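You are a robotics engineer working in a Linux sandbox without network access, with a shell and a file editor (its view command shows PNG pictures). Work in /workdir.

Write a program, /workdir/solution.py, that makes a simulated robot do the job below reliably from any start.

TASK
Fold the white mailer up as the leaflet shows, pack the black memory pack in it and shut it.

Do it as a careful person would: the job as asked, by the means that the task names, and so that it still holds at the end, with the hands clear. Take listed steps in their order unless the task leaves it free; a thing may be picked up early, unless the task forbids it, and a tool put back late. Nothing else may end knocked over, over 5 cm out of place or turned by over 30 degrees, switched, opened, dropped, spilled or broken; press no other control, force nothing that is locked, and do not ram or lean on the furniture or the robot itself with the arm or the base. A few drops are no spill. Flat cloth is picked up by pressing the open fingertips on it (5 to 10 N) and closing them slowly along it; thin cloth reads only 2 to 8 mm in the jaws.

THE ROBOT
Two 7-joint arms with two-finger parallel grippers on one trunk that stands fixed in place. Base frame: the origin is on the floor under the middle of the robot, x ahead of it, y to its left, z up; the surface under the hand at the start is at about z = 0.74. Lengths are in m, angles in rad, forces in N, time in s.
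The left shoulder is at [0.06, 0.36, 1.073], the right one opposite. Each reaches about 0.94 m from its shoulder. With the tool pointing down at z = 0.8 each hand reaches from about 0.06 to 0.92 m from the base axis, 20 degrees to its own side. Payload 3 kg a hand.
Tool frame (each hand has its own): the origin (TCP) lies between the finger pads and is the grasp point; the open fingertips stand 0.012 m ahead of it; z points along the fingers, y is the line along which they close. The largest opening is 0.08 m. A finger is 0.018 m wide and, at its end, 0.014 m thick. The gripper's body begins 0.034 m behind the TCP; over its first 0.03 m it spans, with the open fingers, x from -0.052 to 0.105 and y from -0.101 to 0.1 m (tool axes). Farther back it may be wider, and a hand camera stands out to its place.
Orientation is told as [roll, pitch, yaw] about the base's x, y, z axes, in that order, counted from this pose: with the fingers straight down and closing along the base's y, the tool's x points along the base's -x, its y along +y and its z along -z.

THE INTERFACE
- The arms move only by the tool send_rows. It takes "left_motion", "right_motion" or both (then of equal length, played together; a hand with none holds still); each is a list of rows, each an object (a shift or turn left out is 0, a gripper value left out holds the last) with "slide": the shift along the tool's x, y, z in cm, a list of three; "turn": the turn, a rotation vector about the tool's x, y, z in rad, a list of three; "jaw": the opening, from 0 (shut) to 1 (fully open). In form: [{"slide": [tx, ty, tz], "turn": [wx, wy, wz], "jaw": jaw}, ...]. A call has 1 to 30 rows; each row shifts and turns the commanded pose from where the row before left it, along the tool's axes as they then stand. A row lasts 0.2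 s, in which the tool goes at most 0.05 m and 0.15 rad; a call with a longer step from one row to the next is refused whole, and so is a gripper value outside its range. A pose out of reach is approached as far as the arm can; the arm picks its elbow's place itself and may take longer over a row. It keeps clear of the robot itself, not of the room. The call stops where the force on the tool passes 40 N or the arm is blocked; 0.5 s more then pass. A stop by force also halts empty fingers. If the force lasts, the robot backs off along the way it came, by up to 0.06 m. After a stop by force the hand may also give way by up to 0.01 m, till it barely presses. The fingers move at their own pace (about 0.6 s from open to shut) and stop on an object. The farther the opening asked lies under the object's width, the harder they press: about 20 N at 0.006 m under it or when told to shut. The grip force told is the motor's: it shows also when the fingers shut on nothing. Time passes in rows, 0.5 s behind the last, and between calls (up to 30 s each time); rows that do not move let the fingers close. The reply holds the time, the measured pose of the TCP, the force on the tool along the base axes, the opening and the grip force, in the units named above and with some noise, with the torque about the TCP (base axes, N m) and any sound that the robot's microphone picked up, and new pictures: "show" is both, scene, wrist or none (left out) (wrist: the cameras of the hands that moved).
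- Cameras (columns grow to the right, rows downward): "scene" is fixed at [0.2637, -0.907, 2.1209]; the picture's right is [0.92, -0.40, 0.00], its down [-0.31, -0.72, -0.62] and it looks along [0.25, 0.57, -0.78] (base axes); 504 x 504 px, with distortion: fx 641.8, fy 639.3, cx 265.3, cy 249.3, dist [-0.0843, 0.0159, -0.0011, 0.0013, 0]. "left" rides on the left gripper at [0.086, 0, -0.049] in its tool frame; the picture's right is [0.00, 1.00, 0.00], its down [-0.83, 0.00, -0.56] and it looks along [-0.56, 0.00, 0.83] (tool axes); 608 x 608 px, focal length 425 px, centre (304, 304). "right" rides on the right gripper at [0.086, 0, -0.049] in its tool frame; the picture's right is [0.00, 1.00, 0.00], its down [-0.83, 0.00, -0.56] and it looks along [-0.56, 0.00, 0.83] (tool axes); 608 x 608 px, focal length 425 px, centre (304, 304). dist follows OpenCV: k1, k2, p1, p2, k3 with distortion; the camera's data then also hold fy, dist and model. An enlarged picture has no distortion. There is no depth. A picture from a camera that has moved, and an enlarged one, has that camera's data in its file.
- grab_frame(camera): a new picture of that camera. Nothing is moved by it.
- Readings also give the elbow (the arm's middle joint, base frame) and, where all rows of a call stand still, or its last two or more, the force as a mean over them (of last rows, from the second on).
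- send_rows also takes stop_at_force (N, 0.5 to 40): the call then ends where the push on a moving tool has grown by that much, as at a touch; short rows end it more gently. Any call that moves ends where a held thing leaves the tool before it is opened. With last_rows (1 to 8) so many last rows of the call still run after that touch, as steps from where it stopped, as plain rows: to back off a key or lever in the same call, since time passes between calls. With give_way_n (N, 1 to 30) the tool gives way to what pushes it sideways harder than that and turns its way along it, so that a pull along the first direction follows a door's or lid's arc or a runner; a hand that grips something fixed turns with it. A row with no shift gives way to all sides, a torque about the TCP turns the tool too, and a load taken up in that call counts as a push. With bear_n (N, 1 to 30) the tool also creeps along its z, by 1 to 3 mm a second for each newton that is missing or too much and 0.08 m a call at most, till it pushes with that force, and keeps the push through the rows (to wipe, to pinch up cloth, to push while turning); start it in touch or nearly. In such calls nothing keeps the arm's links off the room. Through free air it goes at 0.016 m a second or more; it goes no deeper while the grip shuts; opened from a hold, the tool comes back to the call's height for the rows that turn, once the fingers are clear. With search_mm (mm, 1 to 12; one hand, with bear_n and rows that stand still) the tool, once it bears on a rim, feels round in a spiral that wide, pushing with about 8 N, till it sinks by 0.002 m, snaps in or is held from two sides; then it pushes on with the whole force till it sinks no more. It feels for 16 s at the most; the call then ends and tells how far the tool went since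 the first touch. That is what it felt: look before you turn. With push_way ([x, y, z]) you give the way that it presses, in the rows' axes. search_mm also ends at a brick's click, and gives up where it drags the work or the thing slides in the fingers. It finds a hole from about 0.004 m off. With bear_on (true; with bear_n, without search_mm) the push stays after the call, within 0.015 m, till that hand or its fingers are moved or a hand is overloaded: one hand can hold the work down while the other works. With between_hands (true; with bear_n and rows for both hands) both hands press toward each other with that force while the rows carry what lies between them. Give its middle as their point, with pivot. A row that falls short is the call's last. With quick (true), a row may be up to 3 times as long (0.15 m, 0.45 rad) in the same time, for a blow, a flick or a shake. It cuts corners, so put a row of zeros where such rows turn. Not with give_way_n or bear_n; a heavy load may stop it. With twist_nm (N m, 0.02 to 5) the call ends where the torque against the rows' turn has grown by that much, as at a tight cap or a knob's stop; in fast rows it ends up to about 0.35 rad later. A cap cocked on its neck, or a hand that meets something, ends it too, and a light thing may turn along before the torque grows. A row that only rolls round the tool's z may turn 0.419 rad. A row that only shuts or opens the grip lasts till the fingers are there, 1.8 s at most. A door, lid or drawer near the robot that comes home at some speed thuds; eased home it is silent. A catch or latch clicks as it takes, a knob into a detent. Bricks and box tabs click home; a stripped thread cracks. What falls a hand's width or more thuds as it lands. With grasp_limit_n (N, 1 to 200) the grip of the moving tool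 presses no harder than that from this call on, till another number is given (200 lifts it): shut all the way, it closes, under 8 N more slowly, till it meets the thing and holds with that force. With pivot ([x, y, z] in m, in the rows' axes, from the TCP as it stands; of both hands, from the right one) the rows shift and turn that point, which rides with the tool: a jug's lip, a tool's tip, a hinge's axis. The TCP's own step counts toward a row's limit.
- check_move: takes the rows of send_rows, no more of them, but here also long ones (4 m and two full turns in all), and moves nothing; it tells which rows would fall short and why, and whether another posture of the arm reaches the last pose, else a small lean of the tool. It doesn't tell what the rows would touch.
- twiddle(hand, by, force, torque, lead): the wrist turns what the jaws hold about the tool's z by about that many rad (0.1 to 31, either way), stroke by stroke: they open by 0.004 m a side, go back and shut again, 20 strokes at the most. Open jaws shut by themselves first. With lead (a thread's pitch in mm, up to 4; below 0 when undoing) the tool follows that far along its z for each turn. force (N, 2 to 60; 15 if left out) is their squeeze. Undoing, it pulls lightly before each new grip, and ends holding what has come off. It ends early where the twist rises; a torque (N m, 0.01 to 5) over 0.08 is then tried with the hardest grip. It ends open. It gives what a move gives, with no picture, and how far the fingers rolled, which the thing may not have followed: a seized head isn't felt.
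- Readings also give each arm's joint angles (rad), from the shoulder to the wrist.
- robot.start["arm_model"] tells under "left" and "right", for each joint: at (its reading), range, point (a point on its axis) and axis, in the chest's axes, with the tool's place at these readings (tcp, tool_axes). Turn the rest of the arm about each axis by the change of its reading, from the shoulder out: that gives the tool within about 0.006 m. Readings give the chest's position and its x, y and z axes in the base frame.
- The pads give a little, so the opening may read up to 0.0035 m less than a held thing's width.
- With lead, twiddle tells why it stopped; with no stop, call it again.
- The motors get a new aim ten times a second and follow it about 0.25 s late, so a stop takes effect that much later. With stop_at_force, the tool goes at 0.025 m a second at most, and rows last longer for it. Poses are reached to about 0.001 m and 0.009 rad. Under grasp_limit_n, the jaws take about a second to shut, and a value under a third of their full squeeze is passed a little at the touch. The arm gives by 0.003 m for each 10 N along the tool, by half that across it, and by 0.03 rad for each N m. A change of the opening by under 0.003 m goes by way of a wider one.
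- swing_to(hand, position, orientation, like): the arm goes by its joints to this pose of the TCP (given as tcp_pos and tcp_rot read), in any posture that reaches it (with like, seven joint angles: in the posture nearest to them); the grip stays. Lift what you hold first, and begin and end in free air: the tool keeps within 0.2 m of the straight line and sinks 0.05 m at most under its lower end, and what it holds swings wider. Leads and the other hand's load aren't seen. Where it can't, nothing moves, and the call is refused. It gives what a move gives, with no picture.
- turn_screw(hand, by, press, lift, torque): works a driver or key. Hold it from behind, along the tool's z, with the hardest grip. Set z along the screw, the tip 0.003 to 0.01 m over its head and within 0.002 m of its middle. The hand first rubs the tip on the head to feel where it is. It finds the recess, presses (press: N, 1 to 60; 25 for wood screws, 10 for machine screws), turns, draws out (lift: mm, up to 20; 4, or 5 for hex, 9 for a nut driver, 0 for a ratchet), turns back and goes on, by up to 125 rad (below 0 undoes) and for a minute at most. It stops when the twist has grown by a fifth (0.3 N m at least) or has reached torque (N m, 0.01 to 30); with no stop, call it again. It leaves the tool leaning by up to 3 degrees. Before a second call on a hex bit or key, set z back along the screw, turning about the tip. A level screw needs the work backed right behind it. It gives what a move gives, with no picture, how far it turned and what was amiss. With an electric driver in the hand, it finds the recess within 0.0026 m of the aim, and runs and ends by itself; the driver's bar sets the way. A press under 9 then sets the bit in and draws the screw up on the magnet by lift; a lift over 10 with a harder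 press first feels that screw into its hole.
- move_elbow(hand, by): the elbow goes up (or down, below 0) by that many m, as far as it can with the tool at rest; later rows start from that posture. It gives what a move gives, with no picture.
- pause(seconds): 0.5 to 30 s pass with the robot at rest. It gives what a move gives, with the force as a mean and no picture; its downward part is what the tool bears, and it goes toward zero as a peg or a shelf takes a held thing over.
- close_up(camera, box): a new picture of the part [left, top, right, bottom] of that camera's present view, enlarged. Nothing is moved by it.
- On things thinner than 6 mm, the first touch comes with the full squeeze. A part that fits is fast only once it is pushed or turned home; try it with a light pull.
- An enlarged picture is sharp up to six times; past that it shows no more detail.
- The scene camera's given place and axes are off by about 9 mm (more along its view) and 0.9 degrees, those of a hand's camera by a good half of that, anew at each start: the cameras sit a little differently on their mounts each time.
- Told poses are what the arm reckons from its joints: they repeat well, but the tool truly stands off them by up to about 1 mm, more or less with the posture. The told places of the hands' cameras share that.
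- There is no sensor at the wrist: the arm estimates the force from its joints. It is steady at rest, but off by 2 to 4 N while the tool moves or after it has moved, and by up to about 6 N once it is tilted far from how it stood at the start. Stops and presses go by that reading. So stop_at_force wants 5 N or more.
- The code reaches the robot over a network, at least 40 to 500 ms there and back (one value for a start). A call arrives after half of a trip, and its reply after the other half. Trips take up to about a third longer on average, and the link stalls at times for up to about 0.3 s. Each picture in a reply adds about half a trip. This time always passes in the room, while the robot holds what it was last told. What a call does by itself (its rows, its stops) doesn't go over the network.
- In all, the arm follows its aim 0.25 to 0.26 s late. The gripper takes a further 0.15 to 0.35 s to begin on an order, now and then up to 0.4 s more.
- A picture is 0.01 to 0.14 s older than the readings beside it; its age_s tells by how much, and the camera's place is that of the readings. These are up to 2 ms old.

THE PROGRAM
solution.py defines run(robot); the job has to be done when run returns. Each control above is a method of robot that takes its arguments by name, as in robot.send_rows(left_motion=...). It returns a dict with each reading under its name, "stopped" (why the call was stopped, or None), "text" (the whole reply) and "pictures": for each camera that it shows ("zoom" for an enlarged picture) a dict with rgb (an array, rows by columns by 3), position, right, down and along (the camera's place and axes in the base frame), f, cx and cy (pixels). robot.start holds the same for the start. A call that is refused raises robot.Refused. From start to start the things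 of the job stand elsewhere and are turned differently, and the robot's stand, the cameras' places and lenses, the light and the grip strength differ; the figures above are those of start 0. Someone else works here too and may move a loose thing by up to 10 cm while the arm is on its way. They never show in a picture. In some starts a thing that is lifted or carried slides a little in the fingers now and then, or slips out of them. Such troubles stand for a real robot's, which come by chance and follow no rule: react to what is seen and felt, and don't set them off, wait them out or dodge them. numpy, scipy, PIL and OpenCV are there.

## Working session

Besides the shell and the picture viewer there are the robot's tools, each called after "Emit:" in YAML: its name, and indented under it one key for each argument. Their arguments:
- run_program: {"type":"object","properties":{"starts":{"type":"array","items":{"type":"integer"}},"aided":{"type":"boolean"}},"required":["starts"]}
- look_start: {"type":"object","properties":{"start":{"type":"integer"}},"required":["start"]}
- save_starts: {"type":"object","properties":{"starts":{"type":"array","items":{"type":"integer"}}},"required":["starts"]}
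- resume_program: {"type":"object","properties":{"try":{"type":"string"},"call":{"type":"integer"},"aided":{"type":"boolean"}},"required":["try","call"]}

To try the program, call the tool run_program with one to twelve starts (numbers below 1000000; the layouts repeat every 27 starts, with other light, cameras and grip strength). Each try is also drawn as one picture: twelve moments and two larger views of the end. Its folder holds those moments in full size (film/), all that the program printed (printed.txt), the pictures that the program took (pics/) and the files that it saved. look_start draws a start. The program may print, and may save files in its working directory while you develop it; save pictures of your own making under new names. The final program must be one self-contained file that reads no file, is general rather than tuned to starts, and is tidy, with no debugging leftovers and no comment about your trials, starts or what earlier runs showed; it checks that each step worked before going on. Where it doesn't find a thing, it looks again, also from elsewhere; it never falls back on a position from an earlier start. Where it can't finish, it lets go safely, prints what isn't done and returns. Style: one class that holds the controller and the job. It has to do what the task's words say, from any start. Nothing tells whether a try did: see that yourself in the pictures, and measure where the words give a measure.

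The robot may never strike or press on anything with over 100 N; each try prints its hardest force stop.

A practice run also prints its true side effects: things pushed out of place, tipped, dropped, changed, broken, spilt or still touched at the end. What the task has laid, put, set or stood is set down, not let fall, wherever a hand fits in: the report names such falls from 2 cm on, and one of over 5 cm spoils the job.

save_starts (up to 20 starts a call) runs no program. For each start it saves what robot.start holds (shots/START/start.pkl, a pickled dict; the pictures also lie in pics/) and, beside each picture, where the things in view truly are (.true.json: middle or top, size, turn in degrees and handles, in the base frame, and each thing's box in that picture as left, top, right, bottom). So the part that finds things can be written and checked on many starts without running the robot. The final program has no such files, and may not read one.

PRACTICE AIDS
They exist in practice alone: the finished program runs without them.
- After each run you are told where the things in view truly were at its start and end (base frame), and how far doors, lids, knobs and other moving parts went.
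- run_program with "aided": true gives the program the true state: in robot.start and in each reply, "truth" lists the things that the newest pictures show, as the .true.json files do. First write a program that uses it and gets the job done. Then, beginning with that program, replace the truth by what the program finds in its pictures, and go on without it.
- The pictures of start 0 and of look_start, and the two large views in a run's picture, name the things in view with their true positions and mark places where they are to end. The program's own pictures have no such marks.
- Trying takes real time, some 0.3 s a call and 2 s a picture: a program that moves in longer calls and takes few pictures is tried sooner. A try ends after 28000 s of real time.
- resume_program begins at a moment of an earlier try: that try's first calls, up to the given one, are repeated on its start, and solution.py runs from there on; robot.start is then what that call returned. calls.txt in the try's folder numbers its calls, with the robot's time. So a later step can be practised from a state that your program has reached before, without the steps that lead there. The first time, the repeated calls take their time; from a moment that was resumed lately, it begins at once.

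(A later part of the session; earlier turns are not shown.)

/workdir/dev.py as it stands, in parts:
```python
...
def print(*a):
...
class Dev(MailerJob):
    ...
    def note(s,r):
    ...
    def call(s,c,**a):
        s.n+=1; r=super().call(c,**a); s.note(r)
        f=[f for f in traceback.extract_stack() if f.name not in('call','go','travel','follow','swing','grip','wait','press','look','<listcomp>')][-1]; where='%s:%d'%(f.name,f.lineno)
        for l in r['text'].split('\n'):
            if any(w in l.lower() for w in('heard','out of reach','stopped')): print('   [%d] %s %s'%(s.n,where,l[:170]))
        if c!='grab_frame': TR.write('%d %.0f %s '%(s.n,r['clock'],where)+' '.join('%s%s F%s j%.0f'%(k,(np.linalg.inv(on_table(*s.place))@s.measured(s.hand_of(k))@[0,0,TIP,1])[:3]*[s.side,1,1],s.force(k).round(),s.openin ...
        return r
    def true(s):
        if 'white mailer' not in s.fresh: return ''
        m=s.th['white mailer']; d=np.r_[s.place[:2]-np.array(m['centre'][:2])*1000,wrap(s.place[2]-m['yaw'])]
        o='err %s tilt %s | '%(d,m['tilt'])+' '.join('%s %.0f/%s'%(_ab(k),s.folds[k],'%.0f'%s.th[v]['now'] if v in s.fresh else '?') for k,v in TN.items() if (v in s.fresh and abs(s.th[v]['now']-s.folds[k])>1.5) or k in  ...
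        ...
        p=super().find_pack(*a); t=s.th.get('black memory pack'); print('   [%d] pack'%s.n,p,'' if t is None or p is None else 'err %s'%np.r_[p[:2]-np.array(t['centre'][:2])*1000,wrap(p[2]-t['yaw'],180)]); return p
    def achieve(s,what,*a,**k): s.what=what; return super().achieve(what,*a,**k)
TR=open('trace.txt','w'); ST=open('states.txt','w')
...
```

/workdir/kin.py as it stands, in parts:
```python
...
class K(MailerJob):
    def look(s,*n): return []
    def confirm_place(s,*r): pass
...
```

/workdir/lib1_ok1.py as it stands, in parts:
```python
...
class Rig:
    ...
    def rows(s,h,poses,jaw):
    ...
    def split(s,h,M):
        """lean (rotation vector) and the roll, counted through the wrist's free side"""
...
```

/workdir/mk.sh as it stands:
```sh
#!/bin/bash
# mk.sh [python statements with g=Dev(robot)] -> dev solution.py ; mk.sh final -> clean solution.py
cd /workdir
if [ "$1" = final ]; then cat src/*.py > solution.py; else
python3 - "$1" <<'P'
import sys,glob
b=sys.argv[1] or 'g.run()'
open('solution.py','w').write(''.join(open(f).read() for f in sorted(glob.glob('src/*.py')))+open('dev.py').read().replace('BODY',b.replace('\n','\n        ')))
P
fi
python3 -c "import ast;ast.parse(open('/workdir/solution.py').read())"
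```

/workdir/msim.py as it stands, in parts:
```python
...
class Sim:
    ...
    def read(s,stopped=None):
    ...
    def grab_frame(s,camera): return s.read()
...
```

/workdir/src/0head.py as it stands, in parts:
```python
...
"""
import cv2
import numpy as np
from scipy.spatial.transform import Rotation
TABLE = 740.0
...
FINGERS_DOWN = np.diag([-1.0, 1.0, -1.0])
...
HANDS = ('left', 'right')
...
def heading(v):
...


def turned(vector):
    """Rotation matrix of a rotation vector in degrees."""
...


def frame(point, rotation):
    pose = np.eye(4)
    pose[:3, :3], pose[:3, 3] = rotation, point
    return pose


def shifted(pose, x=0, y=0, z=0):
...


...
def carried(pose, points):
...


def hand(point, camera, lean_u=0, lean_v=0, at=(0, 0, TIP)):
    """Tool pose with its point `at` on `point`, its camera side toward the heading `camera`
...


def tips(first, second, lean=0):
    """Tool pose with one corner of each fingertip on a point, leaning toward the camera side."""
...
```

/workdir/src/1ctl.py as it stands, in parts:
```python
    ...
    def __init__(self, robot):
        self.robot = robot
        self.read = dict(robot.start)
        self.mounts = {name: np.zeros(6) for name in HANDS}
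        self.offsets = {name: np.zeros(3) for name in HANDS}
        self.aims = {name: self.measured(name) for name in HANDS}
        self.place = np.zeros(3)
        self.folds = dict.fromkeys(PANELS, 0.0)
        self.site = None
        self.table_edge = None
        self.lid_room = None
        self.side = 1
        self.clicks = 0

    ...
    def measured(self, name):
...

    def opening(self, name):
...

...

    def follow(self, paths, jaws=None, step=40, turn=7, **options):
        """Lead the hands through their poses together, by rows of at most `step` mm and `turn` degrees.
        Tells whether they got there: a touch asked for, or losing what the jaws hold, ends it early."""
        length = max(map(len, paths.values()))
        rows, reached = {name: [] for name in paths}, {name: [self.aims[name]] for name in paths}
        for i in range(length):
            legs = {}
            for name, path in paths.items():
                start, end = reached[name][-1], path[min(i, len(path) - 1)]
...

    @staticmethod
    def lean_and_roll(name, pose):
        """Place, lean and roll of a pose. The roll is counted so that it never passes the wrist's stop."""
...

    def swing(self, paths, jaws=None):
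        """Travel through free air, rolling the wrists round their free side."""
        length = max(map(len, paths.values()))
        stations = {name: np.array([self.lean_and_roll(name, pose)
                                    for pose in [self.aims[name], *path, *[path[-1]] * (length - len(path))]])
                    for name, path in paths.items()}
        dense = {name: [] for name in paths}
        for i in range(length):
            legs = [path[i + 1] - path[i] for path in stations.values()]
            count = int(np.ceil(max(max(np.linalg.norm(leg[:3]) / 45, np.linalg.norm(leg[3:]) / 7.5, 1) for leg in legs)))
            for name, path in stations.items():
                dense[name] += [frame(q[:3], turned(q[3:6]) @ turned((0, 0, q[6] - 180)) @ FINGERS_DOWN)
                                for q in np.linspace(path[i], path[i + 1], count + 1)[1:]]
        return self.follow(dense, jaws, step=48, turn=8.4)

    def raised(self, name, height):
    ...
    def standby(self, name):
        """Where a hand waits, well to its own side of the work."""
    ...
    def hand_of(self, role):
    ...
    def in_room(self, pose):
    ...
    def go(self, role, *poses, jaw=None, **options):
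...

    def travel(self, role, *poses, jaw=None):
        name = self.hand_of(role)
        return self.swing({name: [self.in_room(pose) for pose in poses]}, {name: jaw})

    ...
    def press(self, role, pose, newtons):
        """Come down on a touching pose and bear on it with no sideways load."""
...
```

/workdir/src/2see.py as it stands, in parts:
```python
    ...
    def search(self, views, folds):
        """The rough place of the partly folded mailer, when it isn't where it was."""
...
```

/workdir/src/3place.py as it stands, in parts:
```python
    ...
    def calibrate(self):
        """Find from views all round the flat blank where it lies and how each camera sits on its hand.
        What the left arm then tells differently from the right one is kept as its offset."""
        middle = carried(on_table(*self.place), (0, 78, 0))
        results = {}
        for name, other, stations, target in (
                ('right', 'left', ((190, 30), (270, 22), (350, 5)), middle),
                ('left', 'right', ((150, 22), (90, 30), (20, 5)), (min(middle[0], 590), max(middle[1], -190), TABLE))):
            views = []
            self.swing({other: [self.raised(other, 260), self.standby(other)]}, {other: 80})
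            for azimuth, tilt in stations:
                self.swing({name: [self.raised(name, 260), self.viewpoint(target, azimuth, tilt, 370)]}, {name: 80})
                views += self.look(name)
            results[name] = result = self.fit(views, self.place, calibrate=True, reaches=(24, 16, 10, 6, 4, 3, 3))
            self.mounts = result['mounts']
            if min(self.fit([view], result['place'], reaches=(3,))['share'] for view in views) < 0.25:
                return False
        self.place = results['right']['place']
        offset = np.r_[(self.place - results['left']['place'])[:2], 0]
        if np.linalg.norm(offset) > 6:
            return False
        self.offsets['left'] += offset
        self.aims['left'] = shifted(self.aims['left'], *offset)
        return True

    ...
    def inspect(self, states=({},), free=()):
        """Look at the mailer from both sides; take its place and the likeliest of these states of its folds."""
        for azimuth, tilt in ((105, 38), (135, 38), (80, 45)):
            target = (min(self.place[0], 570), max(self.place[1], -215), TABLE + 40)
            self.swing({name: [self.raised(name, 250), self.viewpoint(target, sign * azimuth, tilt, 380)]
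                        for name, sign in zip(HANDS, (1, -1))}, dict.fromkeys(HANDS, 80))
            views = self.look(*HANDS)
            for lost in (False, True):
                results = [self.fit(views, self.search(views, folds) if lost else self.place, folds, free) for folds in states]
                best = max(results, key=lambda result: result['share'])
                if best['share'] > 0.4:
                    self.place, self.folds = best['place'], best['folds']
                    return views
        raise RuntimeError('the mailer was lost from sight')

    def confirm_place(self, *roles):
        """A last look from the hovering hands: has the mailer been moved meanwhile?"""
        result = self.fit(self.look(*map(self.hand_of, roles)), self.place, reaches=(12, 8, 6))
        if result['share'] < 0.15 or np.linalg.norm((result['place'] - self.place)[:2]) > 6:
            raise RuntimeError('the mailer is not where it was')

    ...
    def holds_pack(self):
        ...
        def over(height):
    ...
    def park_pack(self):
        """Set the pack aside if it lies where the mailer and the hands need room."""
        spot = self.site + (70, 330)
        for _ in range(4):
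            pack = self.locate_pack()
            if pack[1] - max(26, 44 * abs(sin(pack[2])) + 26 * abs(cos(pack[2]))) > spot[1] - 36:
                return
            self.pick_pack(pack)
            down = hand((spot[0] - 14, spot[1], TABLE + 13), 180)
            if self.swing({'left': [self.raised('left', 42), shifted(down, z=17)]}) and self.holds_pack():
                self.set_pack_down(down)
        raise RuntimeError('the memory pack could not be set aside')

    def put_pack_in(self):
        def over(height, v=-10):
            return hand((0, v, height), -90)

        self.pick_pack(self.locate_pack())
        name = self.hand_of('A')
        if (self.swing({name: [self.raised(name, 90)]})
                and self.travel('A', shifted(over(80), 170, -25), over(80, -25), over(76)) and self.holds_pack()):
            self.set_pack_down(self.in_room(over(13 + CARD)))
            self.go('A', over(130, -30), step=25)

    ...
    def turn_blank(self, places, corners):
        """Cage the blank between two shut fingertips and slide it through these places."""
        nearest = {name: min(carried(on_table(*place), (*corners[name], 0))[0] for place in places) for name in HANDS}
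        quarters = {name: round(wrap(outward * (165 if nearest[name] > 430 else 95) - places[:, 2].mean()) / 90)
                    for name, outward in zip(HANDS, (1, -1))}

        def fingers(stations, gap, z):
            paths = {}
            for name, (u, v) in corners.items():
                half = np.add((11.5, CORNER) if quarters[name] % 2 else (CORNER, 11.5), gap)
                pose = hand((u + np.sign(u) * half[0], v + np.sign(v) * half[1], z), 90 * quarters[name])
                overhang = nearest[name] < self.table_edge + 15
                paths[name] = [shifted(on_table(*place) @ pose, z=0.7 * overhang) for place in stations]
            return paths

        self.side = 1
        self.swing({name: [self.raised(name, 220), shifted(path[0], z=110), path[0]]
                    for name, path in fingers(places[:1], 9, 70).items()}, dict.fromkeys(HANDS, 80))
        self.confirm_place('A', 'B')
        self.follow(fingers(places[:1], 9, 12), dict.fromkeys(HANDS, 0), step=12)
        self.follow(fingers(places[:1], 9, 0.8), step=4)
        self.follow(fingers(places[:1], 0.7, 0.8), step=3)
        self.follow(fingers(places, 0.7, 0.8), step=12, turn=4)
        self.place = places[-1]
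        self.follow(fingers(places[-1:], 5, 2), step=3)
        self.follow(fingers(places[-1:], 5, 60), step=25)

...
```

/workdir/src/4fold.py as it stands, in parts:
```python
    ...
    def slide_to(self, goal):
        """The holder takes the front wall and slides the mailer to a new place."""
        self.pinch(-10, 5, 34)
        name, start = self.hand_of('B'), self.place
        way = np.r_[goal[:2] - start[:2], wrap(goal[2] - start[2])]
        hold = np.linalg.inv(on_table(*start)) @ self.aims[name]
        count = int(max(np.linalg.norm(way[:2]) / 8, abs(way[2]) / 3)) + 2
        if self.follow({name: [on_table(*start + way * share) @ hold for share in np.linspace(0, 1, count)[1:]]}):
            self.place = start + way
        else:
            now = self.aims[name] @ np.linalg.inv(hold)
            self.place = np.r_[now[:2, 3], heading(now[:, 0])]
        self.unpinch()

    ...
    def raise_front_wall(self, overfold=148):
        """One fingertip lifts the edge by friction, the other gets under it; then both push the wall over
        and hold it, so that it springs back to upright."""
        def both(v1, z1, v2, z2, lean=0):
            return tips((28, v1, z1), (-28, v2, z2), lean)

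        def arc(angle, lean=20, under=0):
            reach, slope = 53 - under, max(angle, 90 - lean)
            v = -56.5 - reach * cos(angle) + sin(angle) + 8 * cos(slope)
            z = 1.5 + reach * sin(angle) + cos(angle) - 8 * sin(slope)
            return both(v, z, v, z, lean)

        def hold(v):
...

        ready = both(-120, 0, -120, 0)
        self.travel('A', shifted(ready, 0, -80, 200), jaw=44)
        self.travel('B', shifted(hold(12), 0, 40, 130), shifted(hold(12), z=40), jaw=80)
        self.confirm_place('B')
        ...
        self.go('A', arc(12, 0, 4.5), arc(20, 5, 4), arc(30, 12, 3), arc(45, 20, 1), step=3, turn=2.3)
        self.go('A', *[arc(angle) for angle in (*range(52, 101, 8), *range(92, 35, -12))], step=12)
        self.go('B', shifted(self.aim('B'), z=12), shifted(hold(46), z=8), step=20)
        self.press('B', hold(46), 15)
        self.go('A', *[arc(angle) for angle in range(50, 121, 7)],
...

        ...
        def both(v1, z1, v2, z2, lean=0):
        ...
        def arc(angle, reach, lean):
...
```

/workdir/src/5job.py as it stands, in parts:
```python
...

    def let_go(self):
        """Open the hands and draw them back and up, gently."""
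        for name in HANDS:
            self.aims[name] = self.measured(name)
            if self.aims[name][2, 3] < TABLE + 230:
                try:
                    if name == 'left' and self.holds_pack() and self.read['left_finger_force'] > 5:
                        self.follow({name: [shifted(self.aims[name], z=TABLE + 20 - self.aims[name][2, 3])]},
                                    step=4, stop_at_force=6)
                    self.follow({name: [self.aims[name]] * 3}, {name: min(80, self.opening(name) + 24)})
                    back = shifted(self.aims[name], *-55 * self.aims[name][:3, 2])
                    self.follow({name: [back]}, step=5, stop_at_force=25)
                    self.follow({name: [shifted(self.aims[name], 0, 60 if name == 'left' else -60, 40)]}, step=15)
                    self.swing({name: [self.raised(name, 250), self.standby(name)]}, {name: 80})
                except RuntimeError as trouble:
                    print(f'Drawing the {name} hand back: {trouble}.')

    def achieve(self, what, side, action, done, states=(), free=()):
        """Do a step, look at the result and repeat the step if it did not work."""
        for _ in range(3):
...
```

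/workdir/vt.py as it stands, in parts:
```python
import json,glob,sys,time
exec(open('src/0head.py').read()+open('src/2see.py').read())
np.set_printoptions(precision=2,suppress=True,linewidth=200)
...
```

View /workdir/runs/038_start4/film.png

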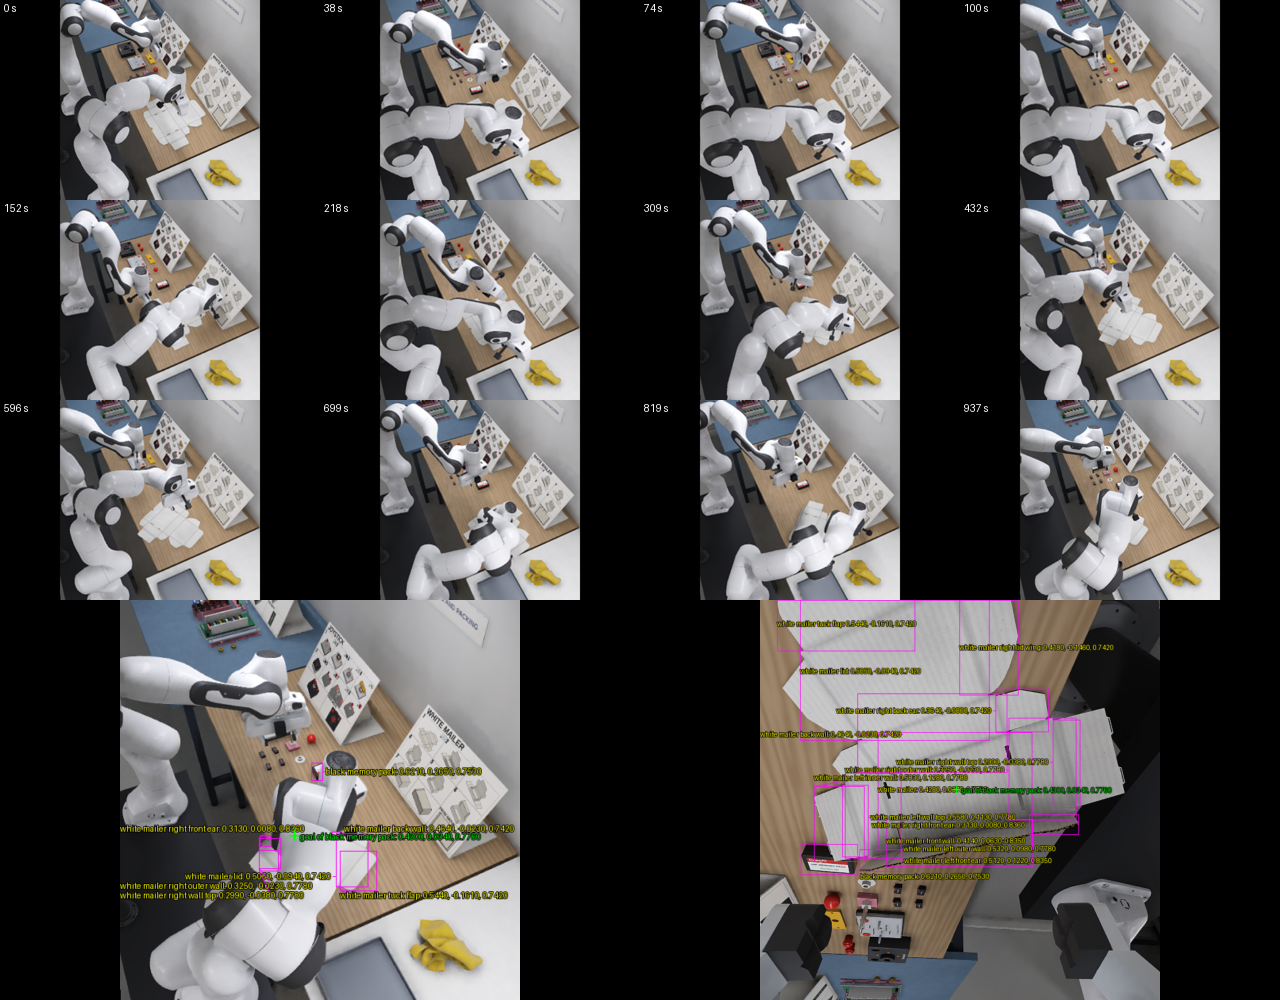

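```bash
cd /workdir; python3 - <<'E'
import re
p='src/1ctl.py'; s=open(p).read()
a=s.index("    def follow("); b=s.index("    @staticmethod\n    def lean_and_roll")
s=s[:a]+'''    def send(self, poses, jaws, **options):
        """One call that leads the hands through these poses, a row for each."""
        motions = {}
        for name, path in poses.items():
            motions[name + '_motion'] = rows = []
            for start, end in zip([self.aims[name], *path], path):
                move = np.linalg.inv(start) @ end
                rows.append({'slide': (move[:3, 3] / 10).tolist(), 'turn': np.radians(twist(move)).tolist()})
                if jaws.get(name) is not None:
                    rows[-1]['jaw'] = float(jaws[name]) / 80
        reply = self.call('send_rows', **motions, **options)
        short = 'out of reach' in reply['text']
        for name, path in poses.items():
            self.aims[name] = self.measured(name) if reply['stopped'] or short else path[-1]
        return reply['stopped'], short

    def follow(self, paths, jaws=None, step=40, turn=7, carrying=False, tries=4, **options):
        """Lead the hands through their poses together, by rows of at most `step` mm and `turn` degrees.
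        Tells whether they got there: a touch asked for, or losing what is carried, ends it early.
        After a mere jolt, the holder bears on again and the move goes on."""
        dense = {name: [self.aims[name]] for name in paths}
        for i in range(max(map(len, paths.values()))):
            legs = {name: (dense[name][-1], np.linalg.inv(dense[name][-1]) @ path[min(i, len(path) - 1)])
                    for name, path in paths.items()}
            count = int(np.ceil(max(max(np.linalg.norm(move[:3, 3]) / step, np.linalg.norm(twist(move)) / turn, 1) - 1e-6
                                    for _, move in legs.values())))
            for name, (start, move) in legs.items():
                dense[name] += [start @ frame(move[:3, 3] * share, turned(twist(move) * share))
                                for share in np.arange(1, count + 1) / count]
        for first in range(1, len(next(iter(dense.values()))), 30):
            still = {name: (self.aims[name], self.read[name + '_force'][2]) for name in HANDS if name not in paths}
            stopped, short = self.send({name: path[first:first + 30] for name, path in dense.items()}, jaws or {}, **options)
            if short:
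                raise RuntimeError('a pose was out of reach')
            done = first + (int(re.search(r'row (\\d+)', stopped + ' row 1').group(1)) - 1 if stopped else 30)
            for name, path in dense.items():
                self.trails[name] += [(pose, self.opening(name)) for pose in path[first:done]]
            if not stopped:
                continue
            jolt = 'passed its limit' in stopped
            for name, (aim, push) in still.items():
                if jolt and (push < 6 or self.read[name + '_force'][2] < push - 5):
                    self.aims[name] = self.measured(name)
                    self.follow({name: [aim]}, step=3, tries=max(tries - 1, 0))
            if not jolt and ('stop_at_force' in options or carrying):
                return False
            if tries == 0:
                raise RuntimeError(f'a move was stopped: {stopped}')
            rest = {name: path[done:] for name, path in dense.items()}
            return self.follow(rest, jaws, step, turn, carrying, tries - 1 if done < 4 else 4, **options)
        return True

'''+s[b:]
s=s.replace('''    def swing(self, paths, jaws=None):''','''    def swing(self, paths, jaws=None, carrying=False):''')
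s=s.replace('''        return self.follow(dense, jaws, step=48, turn=8.4)
''','''        arrived = self.follow(dense, jaws, step=48, turn=8.4, carrying=carrying)
        self.trails.update({name: [(self.aims[name], self.opening(name))] for name in paths})
        return arrived

    def straighten(self, name):
        """In free air: bring an elbow that has wandered back over the line from shoulder to hand."""
        angles = self.read[name + '_joint angles']
        if abs(angles[2]) > 0.2:
            pose = shifted(self.aims[name], *-self.offsets[name])
            wrist = carried(pose, (0, 0, -210))
            azimuth = np.radians(heading((wrist[0] - 60, 360 + wrist[1] * (1 if name == 'right' else -1))))
            self.call('swing_to', hand=name, position=(pose[:3, 3] / 1000).tolist(),
                      orientation=Rotation.from_matrix(pose[:3, :3] @ FINGERS_DOWN).as_euler('xyz').tolist(),
                      like=[azimuth, 0.1, 0, angles[3], 0, angles[5], angles[6]])
''')
s=s.replace('''    def travel(self, role, *poses, jaw=None):
        name = self.hand_of(role)
        return self.swing({name: [self.in_room(pose) for pose in poses]}, {name: jaw})''','''    def travel(self, role, *poses, jaw=None, carrying=False):
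        name = self.hand_of(role)
        return self.swing({name: [self.in_room(pose) for pose in poses]}, {name: jaw}, carrying)''')
open(p,'w').write(s)

p='src/0head.py'; s=open(p).read()
s=s.replace('import cv2\n','import re\n\nimport cv2\n',1)
s=s.replace('''def frame(point''','''def twist(pose):
    """Rotation vector of a pose, in degrees."""
    return Rotation.from_matrix(pose[:3, :3]).as_rotvec(degrees=True)


def frame(point''',1)
s=s.replace('''        self.place = np.zeros(3)
''','''        self.trails = {name: [] for name in HANDS}
        self.place = np.zeros(3)
''',1)
open(p,'w').write(s)

p='src/2see.py'; s=open(p).read()
open(p,'w').write(s)

p='src/3place.py'; s=open(p).read()
s=s.replace('''                        for name, sign in zip(HANDS, (1, -1))}, dict.fromkeys(HANDS, 80))
            views''','''                        for name, sign in zip(HANDS, (1, -1))}, dict.fromkeys(HANDS, 80))
            for name in HANDS:
                self.straighten(name)
            views''')
s=s.replace('''            self.swing({other: [self.raised(other, 260), self.standby(other)]}, {other: 80})
''','''            self.swing({other: [self.raised(other, 260), self.standby(other)]}, {other: 80})
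            self.straighten(other)
''')
s=s.replace("np.linalg.norm((result['place'] - self.place)[:2]) > 6:\n            raise","np.linalg.norm((result['place'] - self.place)[:2]) > 9:\n            raise")
s=s.replace("shifted(down, z=17)]}) and","shifted(down, z=17)]}, carrying=True) and")
s=s.replace('''self.swing({name: [self.raised(name, 90)]})
                and self.travel('A', shifted(over(80), 170, -25), over(80, -25), over(76)) and self.holds_pack()):''','''self.swing({name: [self.raised(name, 90)]}, carrying=True)
                and self.travel('A', shifted(over(80), 170, -25), over(80, -25), over(76), carrying=True)
                and self.holds_pack()):''')
s=s.replace("9, 0.8), step=4","9, 1.1), step=4").replace("0.7, 0.8)","0.7, 1.1)")
open(p,'w').write(s)

p='src/4fold.py'; s=open(p).read()
s=s.replace("np.linspace(0, 1, count)[1:]]}):","np.linspace(0, 1, count)[1:]]},\n                       carrying=True):")
a=s.index('''        """One fingertip lifts the edge by friction'''); b=s.index("        def both(v1, z1, v2, z2, lean=0):\n            return tips((28")
s=s[:a]+'''        """One fingertip lifts the edge by friction while only the back is held, and the other gets under it.
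        Then the holder takes the bottom down; both tips push the wall over and hold it, so that it
        springs back to upright."""
'''+s[b:]
a=s.index("        self.travel('B', shifted(hold(12), 0, 40"); b=s.index("        self.go('A', *[arc(angle) for angle in (*range(52")
s=s[:a]+'''        self.travel('B', shifted(hold(64), 0, 20, 130), shifted(hold(64), z=40), jaw=80)
        self.confirm_place('B')
        self.press('B', hold(64), 13)
        self.travel('A', shifted(ready, 0, -30, 130), shifted(ready, z=40))
        self.go('A', both(-116, 8, -120, 8), both(-114, 1, -120, 1.5), step=10)
        self.go('A', both(-111.5, 0.4, -118, 1.2), both(-106, 0.4, -113, 1.2), step=1)
        self.go('A', *[both(-106 + 0.07 * z, z, -113 + 0.05 * z, 1.2 + 0.2 * z) for z in np.arange(2, 26.1, 2)])
        self.go('A', *[both(-104.2 - 0.4 * k, 26, -111.7 + 1.3 * k, 6.5) for k in range(1, 6)])
        self.go('A', both(-105.5, 7, -105.5, 7), both(-102, 8, -102, 8, 14), both(-99, 11, -99, 11, 27), step=4, turn=4)
        self.go('B', shifted(hold(62), z=0.5), shifted(hold(12), z=0.5), step=4)
        self.go('B', shifted(hold(12), z=-6), step=2)
        self.go('A', arc(26, 27, 3), arc(35, 24, 2), arc(45, 20, 1), step=3, turn=2.3)
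'''+s[b:]
s=s.replace("self.press('B', hold(46), 15)","self.press('B', hold(46), 13)")
open(p,'w').write(s)

p='src/5job.py'; s=open(p).read()
a=s.index("    def let_go("); b=s.index("    def achieve(")
s=s[:a]+'''    def let_go(self):
        """Set down what is carried and draw the hands back the way they came, the worker first."""
        for name in map(self.hand_of, 'AB'):
            if self.aims[name][2, 3] > TABLE + 230 and len(self.trails[name]) < 2:
                continue
            try:
                if name == 'left' and self.holds_pack() and self.read['left_finger_force'] > 5:
                    self.follow({name: [shifted(self.aims[name], z=TABLE + 20 - self.aims[name][2, 3])]},
                                step=4, stop_at_force=6)
                    self.follow({name: [self.aims[name]] * 4}, {name: 68})
                else:
                    for jaw, part in groupby(self.trails[name][::-1], lambda entry: round(entry[1] / 6) * 6):
                        self.follow({name: [self.aims[name]] * 2 + [pose for pose, _ in part]}, {name: min(jaw + 3, 80)})
                self.swing({name: [self.raised(name, 250), self.standby(name)]})
                self.straighten(name)
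            except RuntimeError as trouble:
                print(f'Drawing the {name} hand back: {trouble}.')

'''+s[b:]
open(p,'w').write(s)
p='src/0head.py'; s=open(p).read(); s=s.replace('import re\n','import re\nfrom itertools import groupby\n',1); open(p,'w').write(s)

p='dev.py'; s=open(p).read()
s=s.replace("('call','go',","('call','send','go',")
s=s.replace("for k in 'AB')+'\\n')","for k in 'AB')+' q '+' '.join(str(np.array(s.read[s.hand_of(k)+'_joint angles'])[[0,1,2,4,6]]) for k in 'AB')+'\\n')")
s=s.replace("where,l[:170]))","where,l.replace('the force on the tool passed its limit','JOLT').split('(the readings')[0][:150]))")
s=s.replace("    def true(s):",'''    def peek(s,tag=''):
        s.fresh=set(); s.note(s.robot.grab_frame(camera=s.hand_of('A'))); s.note(s.robot.grab_frame(camera=s.hand_of('B'))); s.n+=2; print('   peek[%d]'%s.n,tag,s.true())
    def true(s):''')
open(p,'w').write(s)
E
cat >> dev.py <<'E'
PEEK=()
_go=Dev.go
def _pk(s,*a,**k):
    r=_go(s,*a,**k); f=traceback.extract_stack()[-2]
    if f.name in PEEK: s.peek('%s:%d'%(f.name,f.lineno))
    return r
Dev.go=_pk
E
./mk.sh "global PEEK; PEEK=('raise_front_wall',); g.run()"; python3 kin.py "chain((550,-62),-168,-135,True)"
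```

```text
(550, -62) -168 -135:Traceback (most recent call last):
  File "/workdir/kin.py", line 56, in <module>
    if __name__=='__main__': exec(sys.argv[1])
                             ~~~~^^^^^^^^^^^^^
  File "<string>", line 1, in <module>
  File "/workdir/kin.py", line 50, in chain
    j=K(Fake()); j.site=np.array(site,float); j.place=np.r_[j.site,yf]; j.table_edge=350; j.pack=np.r_[j.site+(70,330),0]; print(site,yf,yb,end=':'); j.inspect()
                                                                                                                                                      ~~~~~~~~~^^
  File "<string>", line 586, in inspect
  File "<string>", line 235, in swing
  File "<string>", line 195, in follow
AttributeError: 'K' object has no attribute 'trails'
```

```bash
cd /workdir; python3 - <<'E'
p='src/1ctl.py'; s=open(p).read()
print(s[:300])
p='src/0head.py'; s=open(p).read(); print('trails' in s)
E
grep -n "class MailerJob" src/*.py; sed -i 's/^        self.place = np.zeros(3)$/        self.trails = {name: [] for name in HANDS}\n        self.place = np.zeros(3)/' src/1ctl.py; grep -n "trails = " src/*.py; sed -i 's/    def look(s,\*n): return \[\]/    def look(s,*n): return []\n    def straighten(s,n): pass/' kin.py; ./mk.sh "global PEEK; PEEK=('raise_front_wall',); g.run()"; python3 kin.py "chain((550,-62),-168,-135,True)"
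```

```text
    """The two-arm controller, the seeing and the job."""

    def __init__(self, robot):
        self.robot = robot
        self.read = dict(robot.start)
        self.mounts = {name: np.zeros(6) for name in HANDS}
        self.offsets = {name: np.zeros(3) for name in HANDS}
        self.aims = {nam
False
src/0head.py:121:class MailerJob:
src/1ctl.py:9:        self.trails = {name: [] for name in HANDS}
(550, -62) -168 -135: B s A t=132
```

Emit:
run_program:
  starts: [0,4,22,26]
  aided: true

```text
start 0: the program ran to its end; ended at 386 s after 262 calls; force stops 0; side effects: none; picture: runs/040_start0/film.png
truly, at the start (base frame, m): white mailer middle [0.645, 0.003, 0.741], turned 93.0 degrees; black memory pack middle [0.607, 0.264, 0.753], turned 13.0 degrees; white mailer inside top [0.641, 0.003, 0.743], turned 93.0 degrees; white mailer left lid wing middle [0.485, -0.107, 0.741], turned to 0.0 degrees (shut 90.0, open 0.0); microswitch middle [0.595, 0.378, 0.745], turned -97.0 degrees; microswitch middle [0.646, 0.378, 0.745], turned -93.0 degrees; white mailer left back ear middle [0.569, -0.116, 0.741], turned to 0.0 degrees (shut 90.0, open 0.0); steel stick middle [0.713, 0.436, 0.784], turned -90.0 degrees; microswitch middle [0.594, 0.446, 0.745], turned -86.0 degrees; white dust washer middle [0.713, 0.362, 0.746], turned 90.0 degrees; microswitch middle [0.646, 0.446, 0.745], turned -81.0 degrees; white mailer lid middle [0.481, -0.005, 0.741], turned to -0.0 degrees (shut 90.0, open 0.0); white mailer back wall middle [0.562, -0.001, 0.741], turned to -0.0 degrees (shut 90.0, open 0.0); white mailer right inner wall middle [0.636, 0.182, 0.741], turned to 0.0 degrees (shut 90.0, open 0.0); white mailer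 left outer wall middle [0.651, -0.117, 0.741], turned to -0.0 degrees (shut 90.0, open 0.0); white mailer left wall top middle [0.653, -0.147, 0.741], turned to 0.0 degrees (shut 90.0, open 0.0)
truly, at the end (base frame, m): white mailer middle [0.56, -0.062, 0.741], turned -169.0 degrees; black memory pack middle [0.607, 0.264, 0.753], turned 13.0 degrees; white mailer inside top [0.561, -0.066, 0.743], turned -169.0 degrees; white mailer front wall middle [0.544, 0.019, 0.742], turned to 0.8 degrees (shut 90.0, open 0.0); white mailer right lid wing middle [0.494, -0.245, 0.742], turned to 0.0 degrees (shut 90.0, open 0.0); white mailer right back ear middle [0.464, -0.165, 0.742], turned to 0.1 degrees (shut 90.0, open 0.0); white mailer lid middle [0.593, -0.224, 0.742], turned to 0.0 degrees (shut 90.0, open 0.0); white mailer back wall middle [0.577, -0.144, 0.742], turned to 0.0 degrees (shut 90.0, open 0.0); white mailer right front ear middle [0.432, -0.005, 0.742], turned to 0.1 degrees (shut 90.0, open 0.0); white mailer tuck flap middle [0.608, -0.3, 0.742], turned to 0.0 degrees (shut 90.0, open 0.0); white mailer left front ear middle [0.657, 0.04, 0.742], turned to 0.0 degrees (shut 90.0, open 0.0); white mailer right outer wall middle [0.443, -0.086, 0.742], turned to 0.5 degrees (shut 90.0, open 0.0); white mailer right wall top middle [0.413, -0.092, 0.742], turned to 0.0 degrees (shut 90.0, open 0.0); white mailer left lid wing middle [0.692, -0.205, 0.742], turned to 0.1 degrees (shut 90.0, open 0.0); white mailer right inner wall middle [0.385, -0.097, 0.742], turned to 0.2 degrees (shut 90.0, open 0.0); white mailer left back ear middle [0.689, -0.12, 0.742], turned to 0.1 degrees (shut 90.0, open 0.0)
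truly, parts that move: white mailer left lid wing turns from 90 (shut) to 0 (open) degrees: 0 at the start, 0 to 0.1 on the way, 0.1 at the end; white mailer left back ear turns from 90 (shut) to 0 (open) degrees: 0 at the start, 0 to 0.1 on the way, 0.1 at the end; white mailer lid turns from 90 (shut) to 0 (open) degrees: -0 at the start, -0.4 to 0.1 on the way, 0 at the end; white mailer back wall turns from 90 (shut) to 0 (open) degrees: -0 at the start, -0.1 to 8.2 on the way, 0 at the end; white mailer right inner wall turns from 90 (shut) to 0 (open) degrees: 0 at the start, 0 to 0.2 on the way, 0.2 at the end; white mailer left outer wall turns from 90 (shut) to 0 (open) degrees: -0 at the start, -0 to 0.9 on the way, 0.5 at the end; white mailer left wall top turns from 90 (shut) to 0 (open) degrees: 0 at the start, 0 to 0 on the way, -0 at the end; white mailer right back ear turns from 90 (shut) to 0 (open) degrees: 0 at the start, 0 to 0.1 on the way, 0.1 at the end

start 4: the program ran to its end; ended at 519 s after 326 calls; force stops 2, the hardest at 40 N; side effects: none; picture: runs/040_start4/film.png
truly, at the start (base frame, m): white mailer middle [0.509, -0.034, 0.741], turned -86.0 degrees; black memory pack middle [0.559, 0.238, 0.753], turned 174.0 degrees; white mailer inside top [0.513, -0.034, 0.743], turned -86.0 degrees; steel stick middle [0.563, 0.436, 0.784], turned -90.0 degrees; white dust washer middle [0.563, 0.362, 0.746], turned 90.0 degrees; red ball knob middle [0.639, 0.43, 0.758], turned 90.0 degrees; white mailer right outer wall middle [0.516, -0.154, 0.741], turned to -0.0 degrees (shut 90.0, open 0.0); pink stick holder middle [0.563, 0.436, 0.747], turned -90.0 degrees; microswitch middle [0.496, 0.378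, 0.745], turned -93.0 degrees; white mailer right wall top middle [0.518, -0.184, 0.741], turned to 0.0 degrees (shut 90.0, open 0.0); white mailer right back ear middle [0.598, -0.143, 0.741], turned to 0.0 degrees (shut 90.0, open 0.0); white mailer right inner wall middle [0.52, -0.213, 0.741], turned to 0.0 degrees (shut 90.0, open 0.0); white mailer right front ear middle [0.435, -0.154, 0.741], turned to -0.0 degrees (shut 90.0, open 0.0); microswitch middle [0.496, 0.446, 0.745], turned -81.0 degrees; white mailer back wall middle [0.592, -0.029, 0.741], turned to -0.0 degrees (shut 90.0, open 0.0); white mailer front wall middle [0.426, -0.039, 0.741], turned to 0.0 degrees (shut 90.0, open 0.0)
truly, at the end (base frame, m): white mailer middle [0.496, -0.059, 0.742], turned -136.0 degrees; black memory pack middle [0.619, 0.265, 0.753], turned -180.0 degrees; white mailer inside top [0.499, -0.062, 0.743], turned -136.0 degrees; white mailer tuck flap middle [0.54, -0.105, 0.927], turned to 1.0 degrees (shut 90.0, open 0.0); white mailer right lid wing middle [0.465, -0.173, 0.851], turned to 0.3 degrees (shut 90.0, open 0.0); white mailer lid middle [0.538, -0.103, 0.849], turned to 0.4 degrees (shut 90.0, open 0.0); white mailer left lid wing middle [0.612, -0.033, 0.851], turned to 0.1 degrees (shut 90.0, open 0.0); white mailer left front ear middle [0.535, 0.066, 0.766], turned to -11.8 degrees (shut 90.0, open 0.0); white mailer right back ear middle [0.457, -0.183, 0.766], turned to -13.4 degrees (shut 90.0, open 0.0); white mailer back wall middle [0.536, -0.101, 0.768], turned to 87.2 degrees (shut 90.0, open 0.0); white mailer front wall middle [0.456, -0.017, 0.768], turned to 86.2 degrees (shut 90.0, open 0.0); white mailer left wall top middle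 [0.605, 0.044, 0.742], turned to -0.4 degrees (shut 90.0, open 0.0); white mailer left outer wall middle [0.583, 0.024, 0.742], turned to 0.0 degrees (shut 90.0, open 0.0); white mailer left inner wall middle [0.626, 0.065, 0.742], turned to 0.4 degrees (shut 90.0, open 0.0); white mailer left back ear middle [0.622, -0.026, 0.766], turned to -13.4 degrees (shut 90.0, open 0.0); white mailer right outer wall middle [0.409, -0.142, 0.742], turned to 0.0 degrees (shut 90.0, open 0.0)
truly, parts that move: white mailer right outer wall turns from 90 (shut) to 0 (open) degrees: -0 at the start, -0 to 1.1 on the way, 0 at the end; white mailer right wall top turns from 90 (shut) to 0 (open) degrees: 0 at the start, 0 to 0 on the way, -0 at the end; white mailer right back ear turns from 90 (shut) to 0 (open) degrees: 0 at the start, -30.2 to 0.3 on the way, -13.4 at the end; white mailer right inner wall turns from 90 (shut) to 0 (open) degrees: 0 at the start, 0 to 0 on the way, -0 at the end; white mailer right front ear turns from 90 (shut) to 0 (open) degrees: -0 at the start, -25.9 to -0 on the way, -11.8 at the end; white mailer back wall turns from 90 (shut) to 0 (open) degrees: -0 at the start, -0 to 148.8 on the way, 87.2 at the end; white mailer front wall turns from 90 (shut) to 0 (open) degrees: 0 at the start, -0.1 to 145.5 on the way, 86.2 at the end; white mailer left inner wall turns from 90 (shut) to 0 (open) degrees: 0 at the start, 0 to 1.9 on the way, 0.4 at the end

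start 22: the program ran to its end; ended at 397 s after 270 calls; force stops 0; side effects: none; picture: runs/040_start22/film.png
truly, at the start (base frame, m): white mailer middle [0.597, -0.253, 0.742], turned -150.0 degrees; black memory pack middle [0.535, 0.048, 0.753], turned -29.0 degrees; white mailer inside top [0.599, -0.256, 0.743], turned -150.0 degrees; white mailer right inner wall middle [0.442, -0.343, 0.742], turned to -0.0 degrees (shut 90.0, open 0.0); white mailer right wall top middle [0.467, -0.328, 0.742], turned to -0.0 degrees (shut 90.0, open 0.0); white mailer right outer wall middle [0.493, -0.313, 0.742], turned to -0.0 degrees (shut 90.0, open 0.0); white mailer right back ear middle [0.539, -0.381, 0.742], turned to -0.0 degrees (shut 90.0, open 0.0); white mailer right front ear middle [0.457, -0.24, 0.742], turned to -0.0 degrees (shut 90.0, open 0.0); white mailer left front ear middle [0.656, -0.125, 0.742], turned to -0.0 degrees (shut 90.0, open 0.0); grey cloth tray middle [0.44, -0.592, 0.753], turned -90.0 degrees; microswitch middle [0.546, 0.278, 0.745], turned -93.0 degrees; white mailer front wall middle [0.556, -0.181, 0.742], turned to 0.0 degrees (shut 90.0, open 0.0); white mailer right lid wing middle [0.592, -0.447, 0.742], turned to -0.0 degrees (shut 90.0, open 0.0); microswitch middle [0.495, 0.278, 0.745], turned -97.0 degrees; white dust washer middle [0.613, 0.262, 0.746], turned 90.0 degrees; white mailer back wall middle [0.639, -0.325, 0.742], turned to 0.1 degrees (shut 90.0, open 0.0)
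truly, at the end (base frame, m): white mailer middle [0.552, -0.162, 0.742], turned -168.0 degrees; black memory pack middle [0.622, 0.169, 0.753], turned -1.0 degrees; white mailer inside top [0.553, -0.166, 0.743], turned -168.0 degrees; white mailer front wall middle [0.535, -0.081, 0.742], turned to 0.5 degrees (shut 90.0, open 0.0); white mailer right lid wing middle [0.486, -0.345, 0.742], turned to 0.1 degrees (shut 90.0, open 0.0); white mailer right back ear middle [0.456, -0.265, 0.742], turned to 0.1 degrees (shut 90.0, open 0.0); white mailer lid middle [0.585, -0.323, 0.742], turned to 0.0 degrees (shut 90.0, open 0.0); white mailer back wall middle [0.569, -0.244, 0.742], turned to 0.0 degrees (shut 90.0, open 0.0); white mailer right front ear middle [0.423, -0.105, 0.742], turned to 0.0 degrees (shut 90.0, open 0.0); white mailer tuck flap middle [0.601, -0.399, 0.742], turned to 0.0 degrees (shut 90.0, open 0.0); white mailer left front ear middle [0.648, -0.059, 0.742], turned to 0.0 degrees (shut 90.0, open 0.0); white mailer right outer wall middle [0.435, -0.186, 0.742], turned to 0.6 degrees (shut 90.0, open 0.0); white mailer right wall top middle [0.405, -0.192, 0.742], turned to -0.0 degrees (shut 90.0, open 0.0); white mailer right inner wall middle [0.377, -0.198, 0.742], turned to -0.0 degrees (shut 90.0, open 0.0); white mailer left lid wing middle [0.685, -0.304, 0.742], turned to 0.0 degrees (shut 90.0, open 0.0); white mailer left back ear middle [0.681, -0.219, 0.742], turned to 0.0 degrees (shut 90.0, open 0.0)
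truly, parts that move: white mailer right inner wall turns from 90 (shut) to 0 (open) degrees: -0 at the start, -0 to -0 on the way, -0 at the end; white mailer right wall top turns from 90 (shut) to 0 (open) degrees: -0 at the start, -0 to -0 on the way, -0 at the end; white mailer right outer wall turns from 90 (shut) to 0 (open) degrees: -0 at the start, -0 to 1 on the way, 0.6 at the end; white mailer right back ear turns from 90 (shut) to 0 (open) degrees: -0 at the start, -0 to 0.1 on the way, 0.1 at the end; white mailer right front ear turns from 90 (shut) to 0 (open) degrees: -0 at the start, -0 to -0 on the way, 0 at the end; white mailer left front ear turns from 90 (shut) to 0 (open) degrees: -0 at the start, -0 to -0 on the way, 0 at the end; white mailer front wall turns from 90 (shut) to 0 (open) degrees: 0 at the start, 0 to 2.5 on the way, 0.5 at the end; white mailer right lid wing turns from 90 (shut) to 0 (open) degrees: -0 at the start, -0 to 0.2 on the way, 0.1 at the end

start 26: the program ran to its end; ended at 437 s after 243 calls; force stops 0; side effects: none; picture: runs/040_start26/film.png
truly, at the start (base frame, m): white mailer middle [0.594, -0.12, 0.741], turned -178.0 degrees; black memory pack middle [0.563, 0.139, 0.753], turned 50.0 degrees; white mailer inside top [0.594, -0.124, 0.743], turned -178.0 degrees; microswitch middle [0.545, 0.227, 0.745], turned -97.0 degrees; white mailer right back ear middle [0.482, -0.206, 0.741], turned to 0.0 degrees (shut 90.0, open 0.0); microswitch middle [0.596, 0.227, 0.745], turned -93.0 degrees; white mailer right lid wing middle [0.499, -0.289, 0.741], turned to 0.0 degrees (shut 90.0, open 0.0); microswitch middle [0.544, 0.296, 0.745], turned -86.0 degrees; white mailer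 back wall middle [0.597, -0.203, 0.741], turned to -0.0 degrees (shut 90.0, open 0.0); white mailer lid middle [0.6, -0.284, 0.741], turned to -0.0 degrees (shut 90.0, open 0.0); white mailer right outer wall middle [0.474, -0.124, 0.741], turned to -0.0 degrees (shut 90.0, open 0.0); microswitch middle [0.596, 0.296, 0.745], turned -81.0 degrees; steel stick middle [0.663, 0.286, 0.784], turned -90.0 degrees; white mailer right wall top middle [0.444, -0.126, 0.741], turned to -0.0 degrees (shut 90.0, open 0.0); white dust washer middle [0.663, 0.212, 0.746], turned 90.0 degrees; white mailer right inner wall middle [0.415, -0.127, 0.741], turned to -0.0 degrees (shut 90.0, open 0.0)
truly, at the end (base frame, m): white mailer middle [0.551, -0.214, 0.741], turned -169.0 degrees; black memory pack middle [0.563, 0.139, 0.753], turned 50.0 degrees; white mailer inside top [0.552, -0.218, 0.743], turned -169.0 degrees; white mailer front wall middle [0.534, -0.133, 0.742], turned to 0.8 degrees (shut 90.0, open 0.0); white mailer right lid wing middle [0.484, -0.396, 0.742], turned to 0.2 degrees (shut 90.0, open 0.0); white mailer right back ear middle [0.455, -0.316, 0.742], turned to 0.1 degrees (shut 90.0, open 0.0); white mailer lid middle [0.583, -0.375, 0.742], turned to -0.0 degrees (shut 90.0, open 0.0); white mailer back wall middle [0.567, -0.295, 0.742], turned to 0.0 degrees (shut 90.0, open 0.0); white mailer right front ear middle [0.422, -0.156, 0.742], turned to 0.0 degrees (shut 90.0, open 0.0); white mailer tuck flap middle [0.599, -0.451, 0.742], turned to 0.0 degrees (shut 90.0, open 0.0); white mailer left front ear middle [0.647, -0.111, 0.742], turned to 0.1 degrees (shut 90.0, open 0.0); white mailer right outer wall middle [0.433, -0.237, 0.742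], turned to 0.5 degrees (shut 90.0, open 0.0); white mailer right wall top middle [0.404, -0.243, 0.742], turned to -0.5 degrees (shut 90.0, open 0.0); white mailer left lid wing middle [0.683, -0.356, 0.742], turned to 0.2 degrees (shut 90.0, open 0.0); white mailer right inner wall middle [0.375, -0.249, 0.742], turned to 0.0 degrees (shut 90.0, open 0.0); white mailer left back ear middle [0.679, -0.271, 0.742], turned to 0.2 degrees (shut 90.0, open 0.0)
truly, parts that move: white mailer right back ear turns from 90 (shut) to 0 (open) degrees: 0 at the start, 0 to 0.1 on the way, 0.1 at the end; white mailer right lid wing turns from 90 (shut) to 0 (open) degrees: 0 at the start, 0 to 0.2 on the way, 0.2 at the end; white mailer back wall turns from 90 (shut) to 0 (open) degrees: -0 at the start, -0.1 to 8.7 on the way, 0 at the end; white mailer lid turns from 90 (shut) to 0 (open) degrees: -0 at the start, -0 to 0.2 on the way, -0 at the end; white mailer right outer wall turns from 90 (shut) to 0 (open) degrees: -0 at the start, -0.3 to 0.9 on the way, 0.5 at the end; white mailer right wall top turns from 90 (shut) to 0 (open) degrees: -0 at the start, -0.6 to -0 on the way, -0.5 at the end; white mailer right inner wall turns from 90 (shut) to 0 (open) degrees: -0 at the start, -0 to -0 on the way, 0 at the end; white mailer tuck flap turns from 90 (shut) to 0 (open) degrees: -0 at the start, -0 to -0 on the way, 0 at the end
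```

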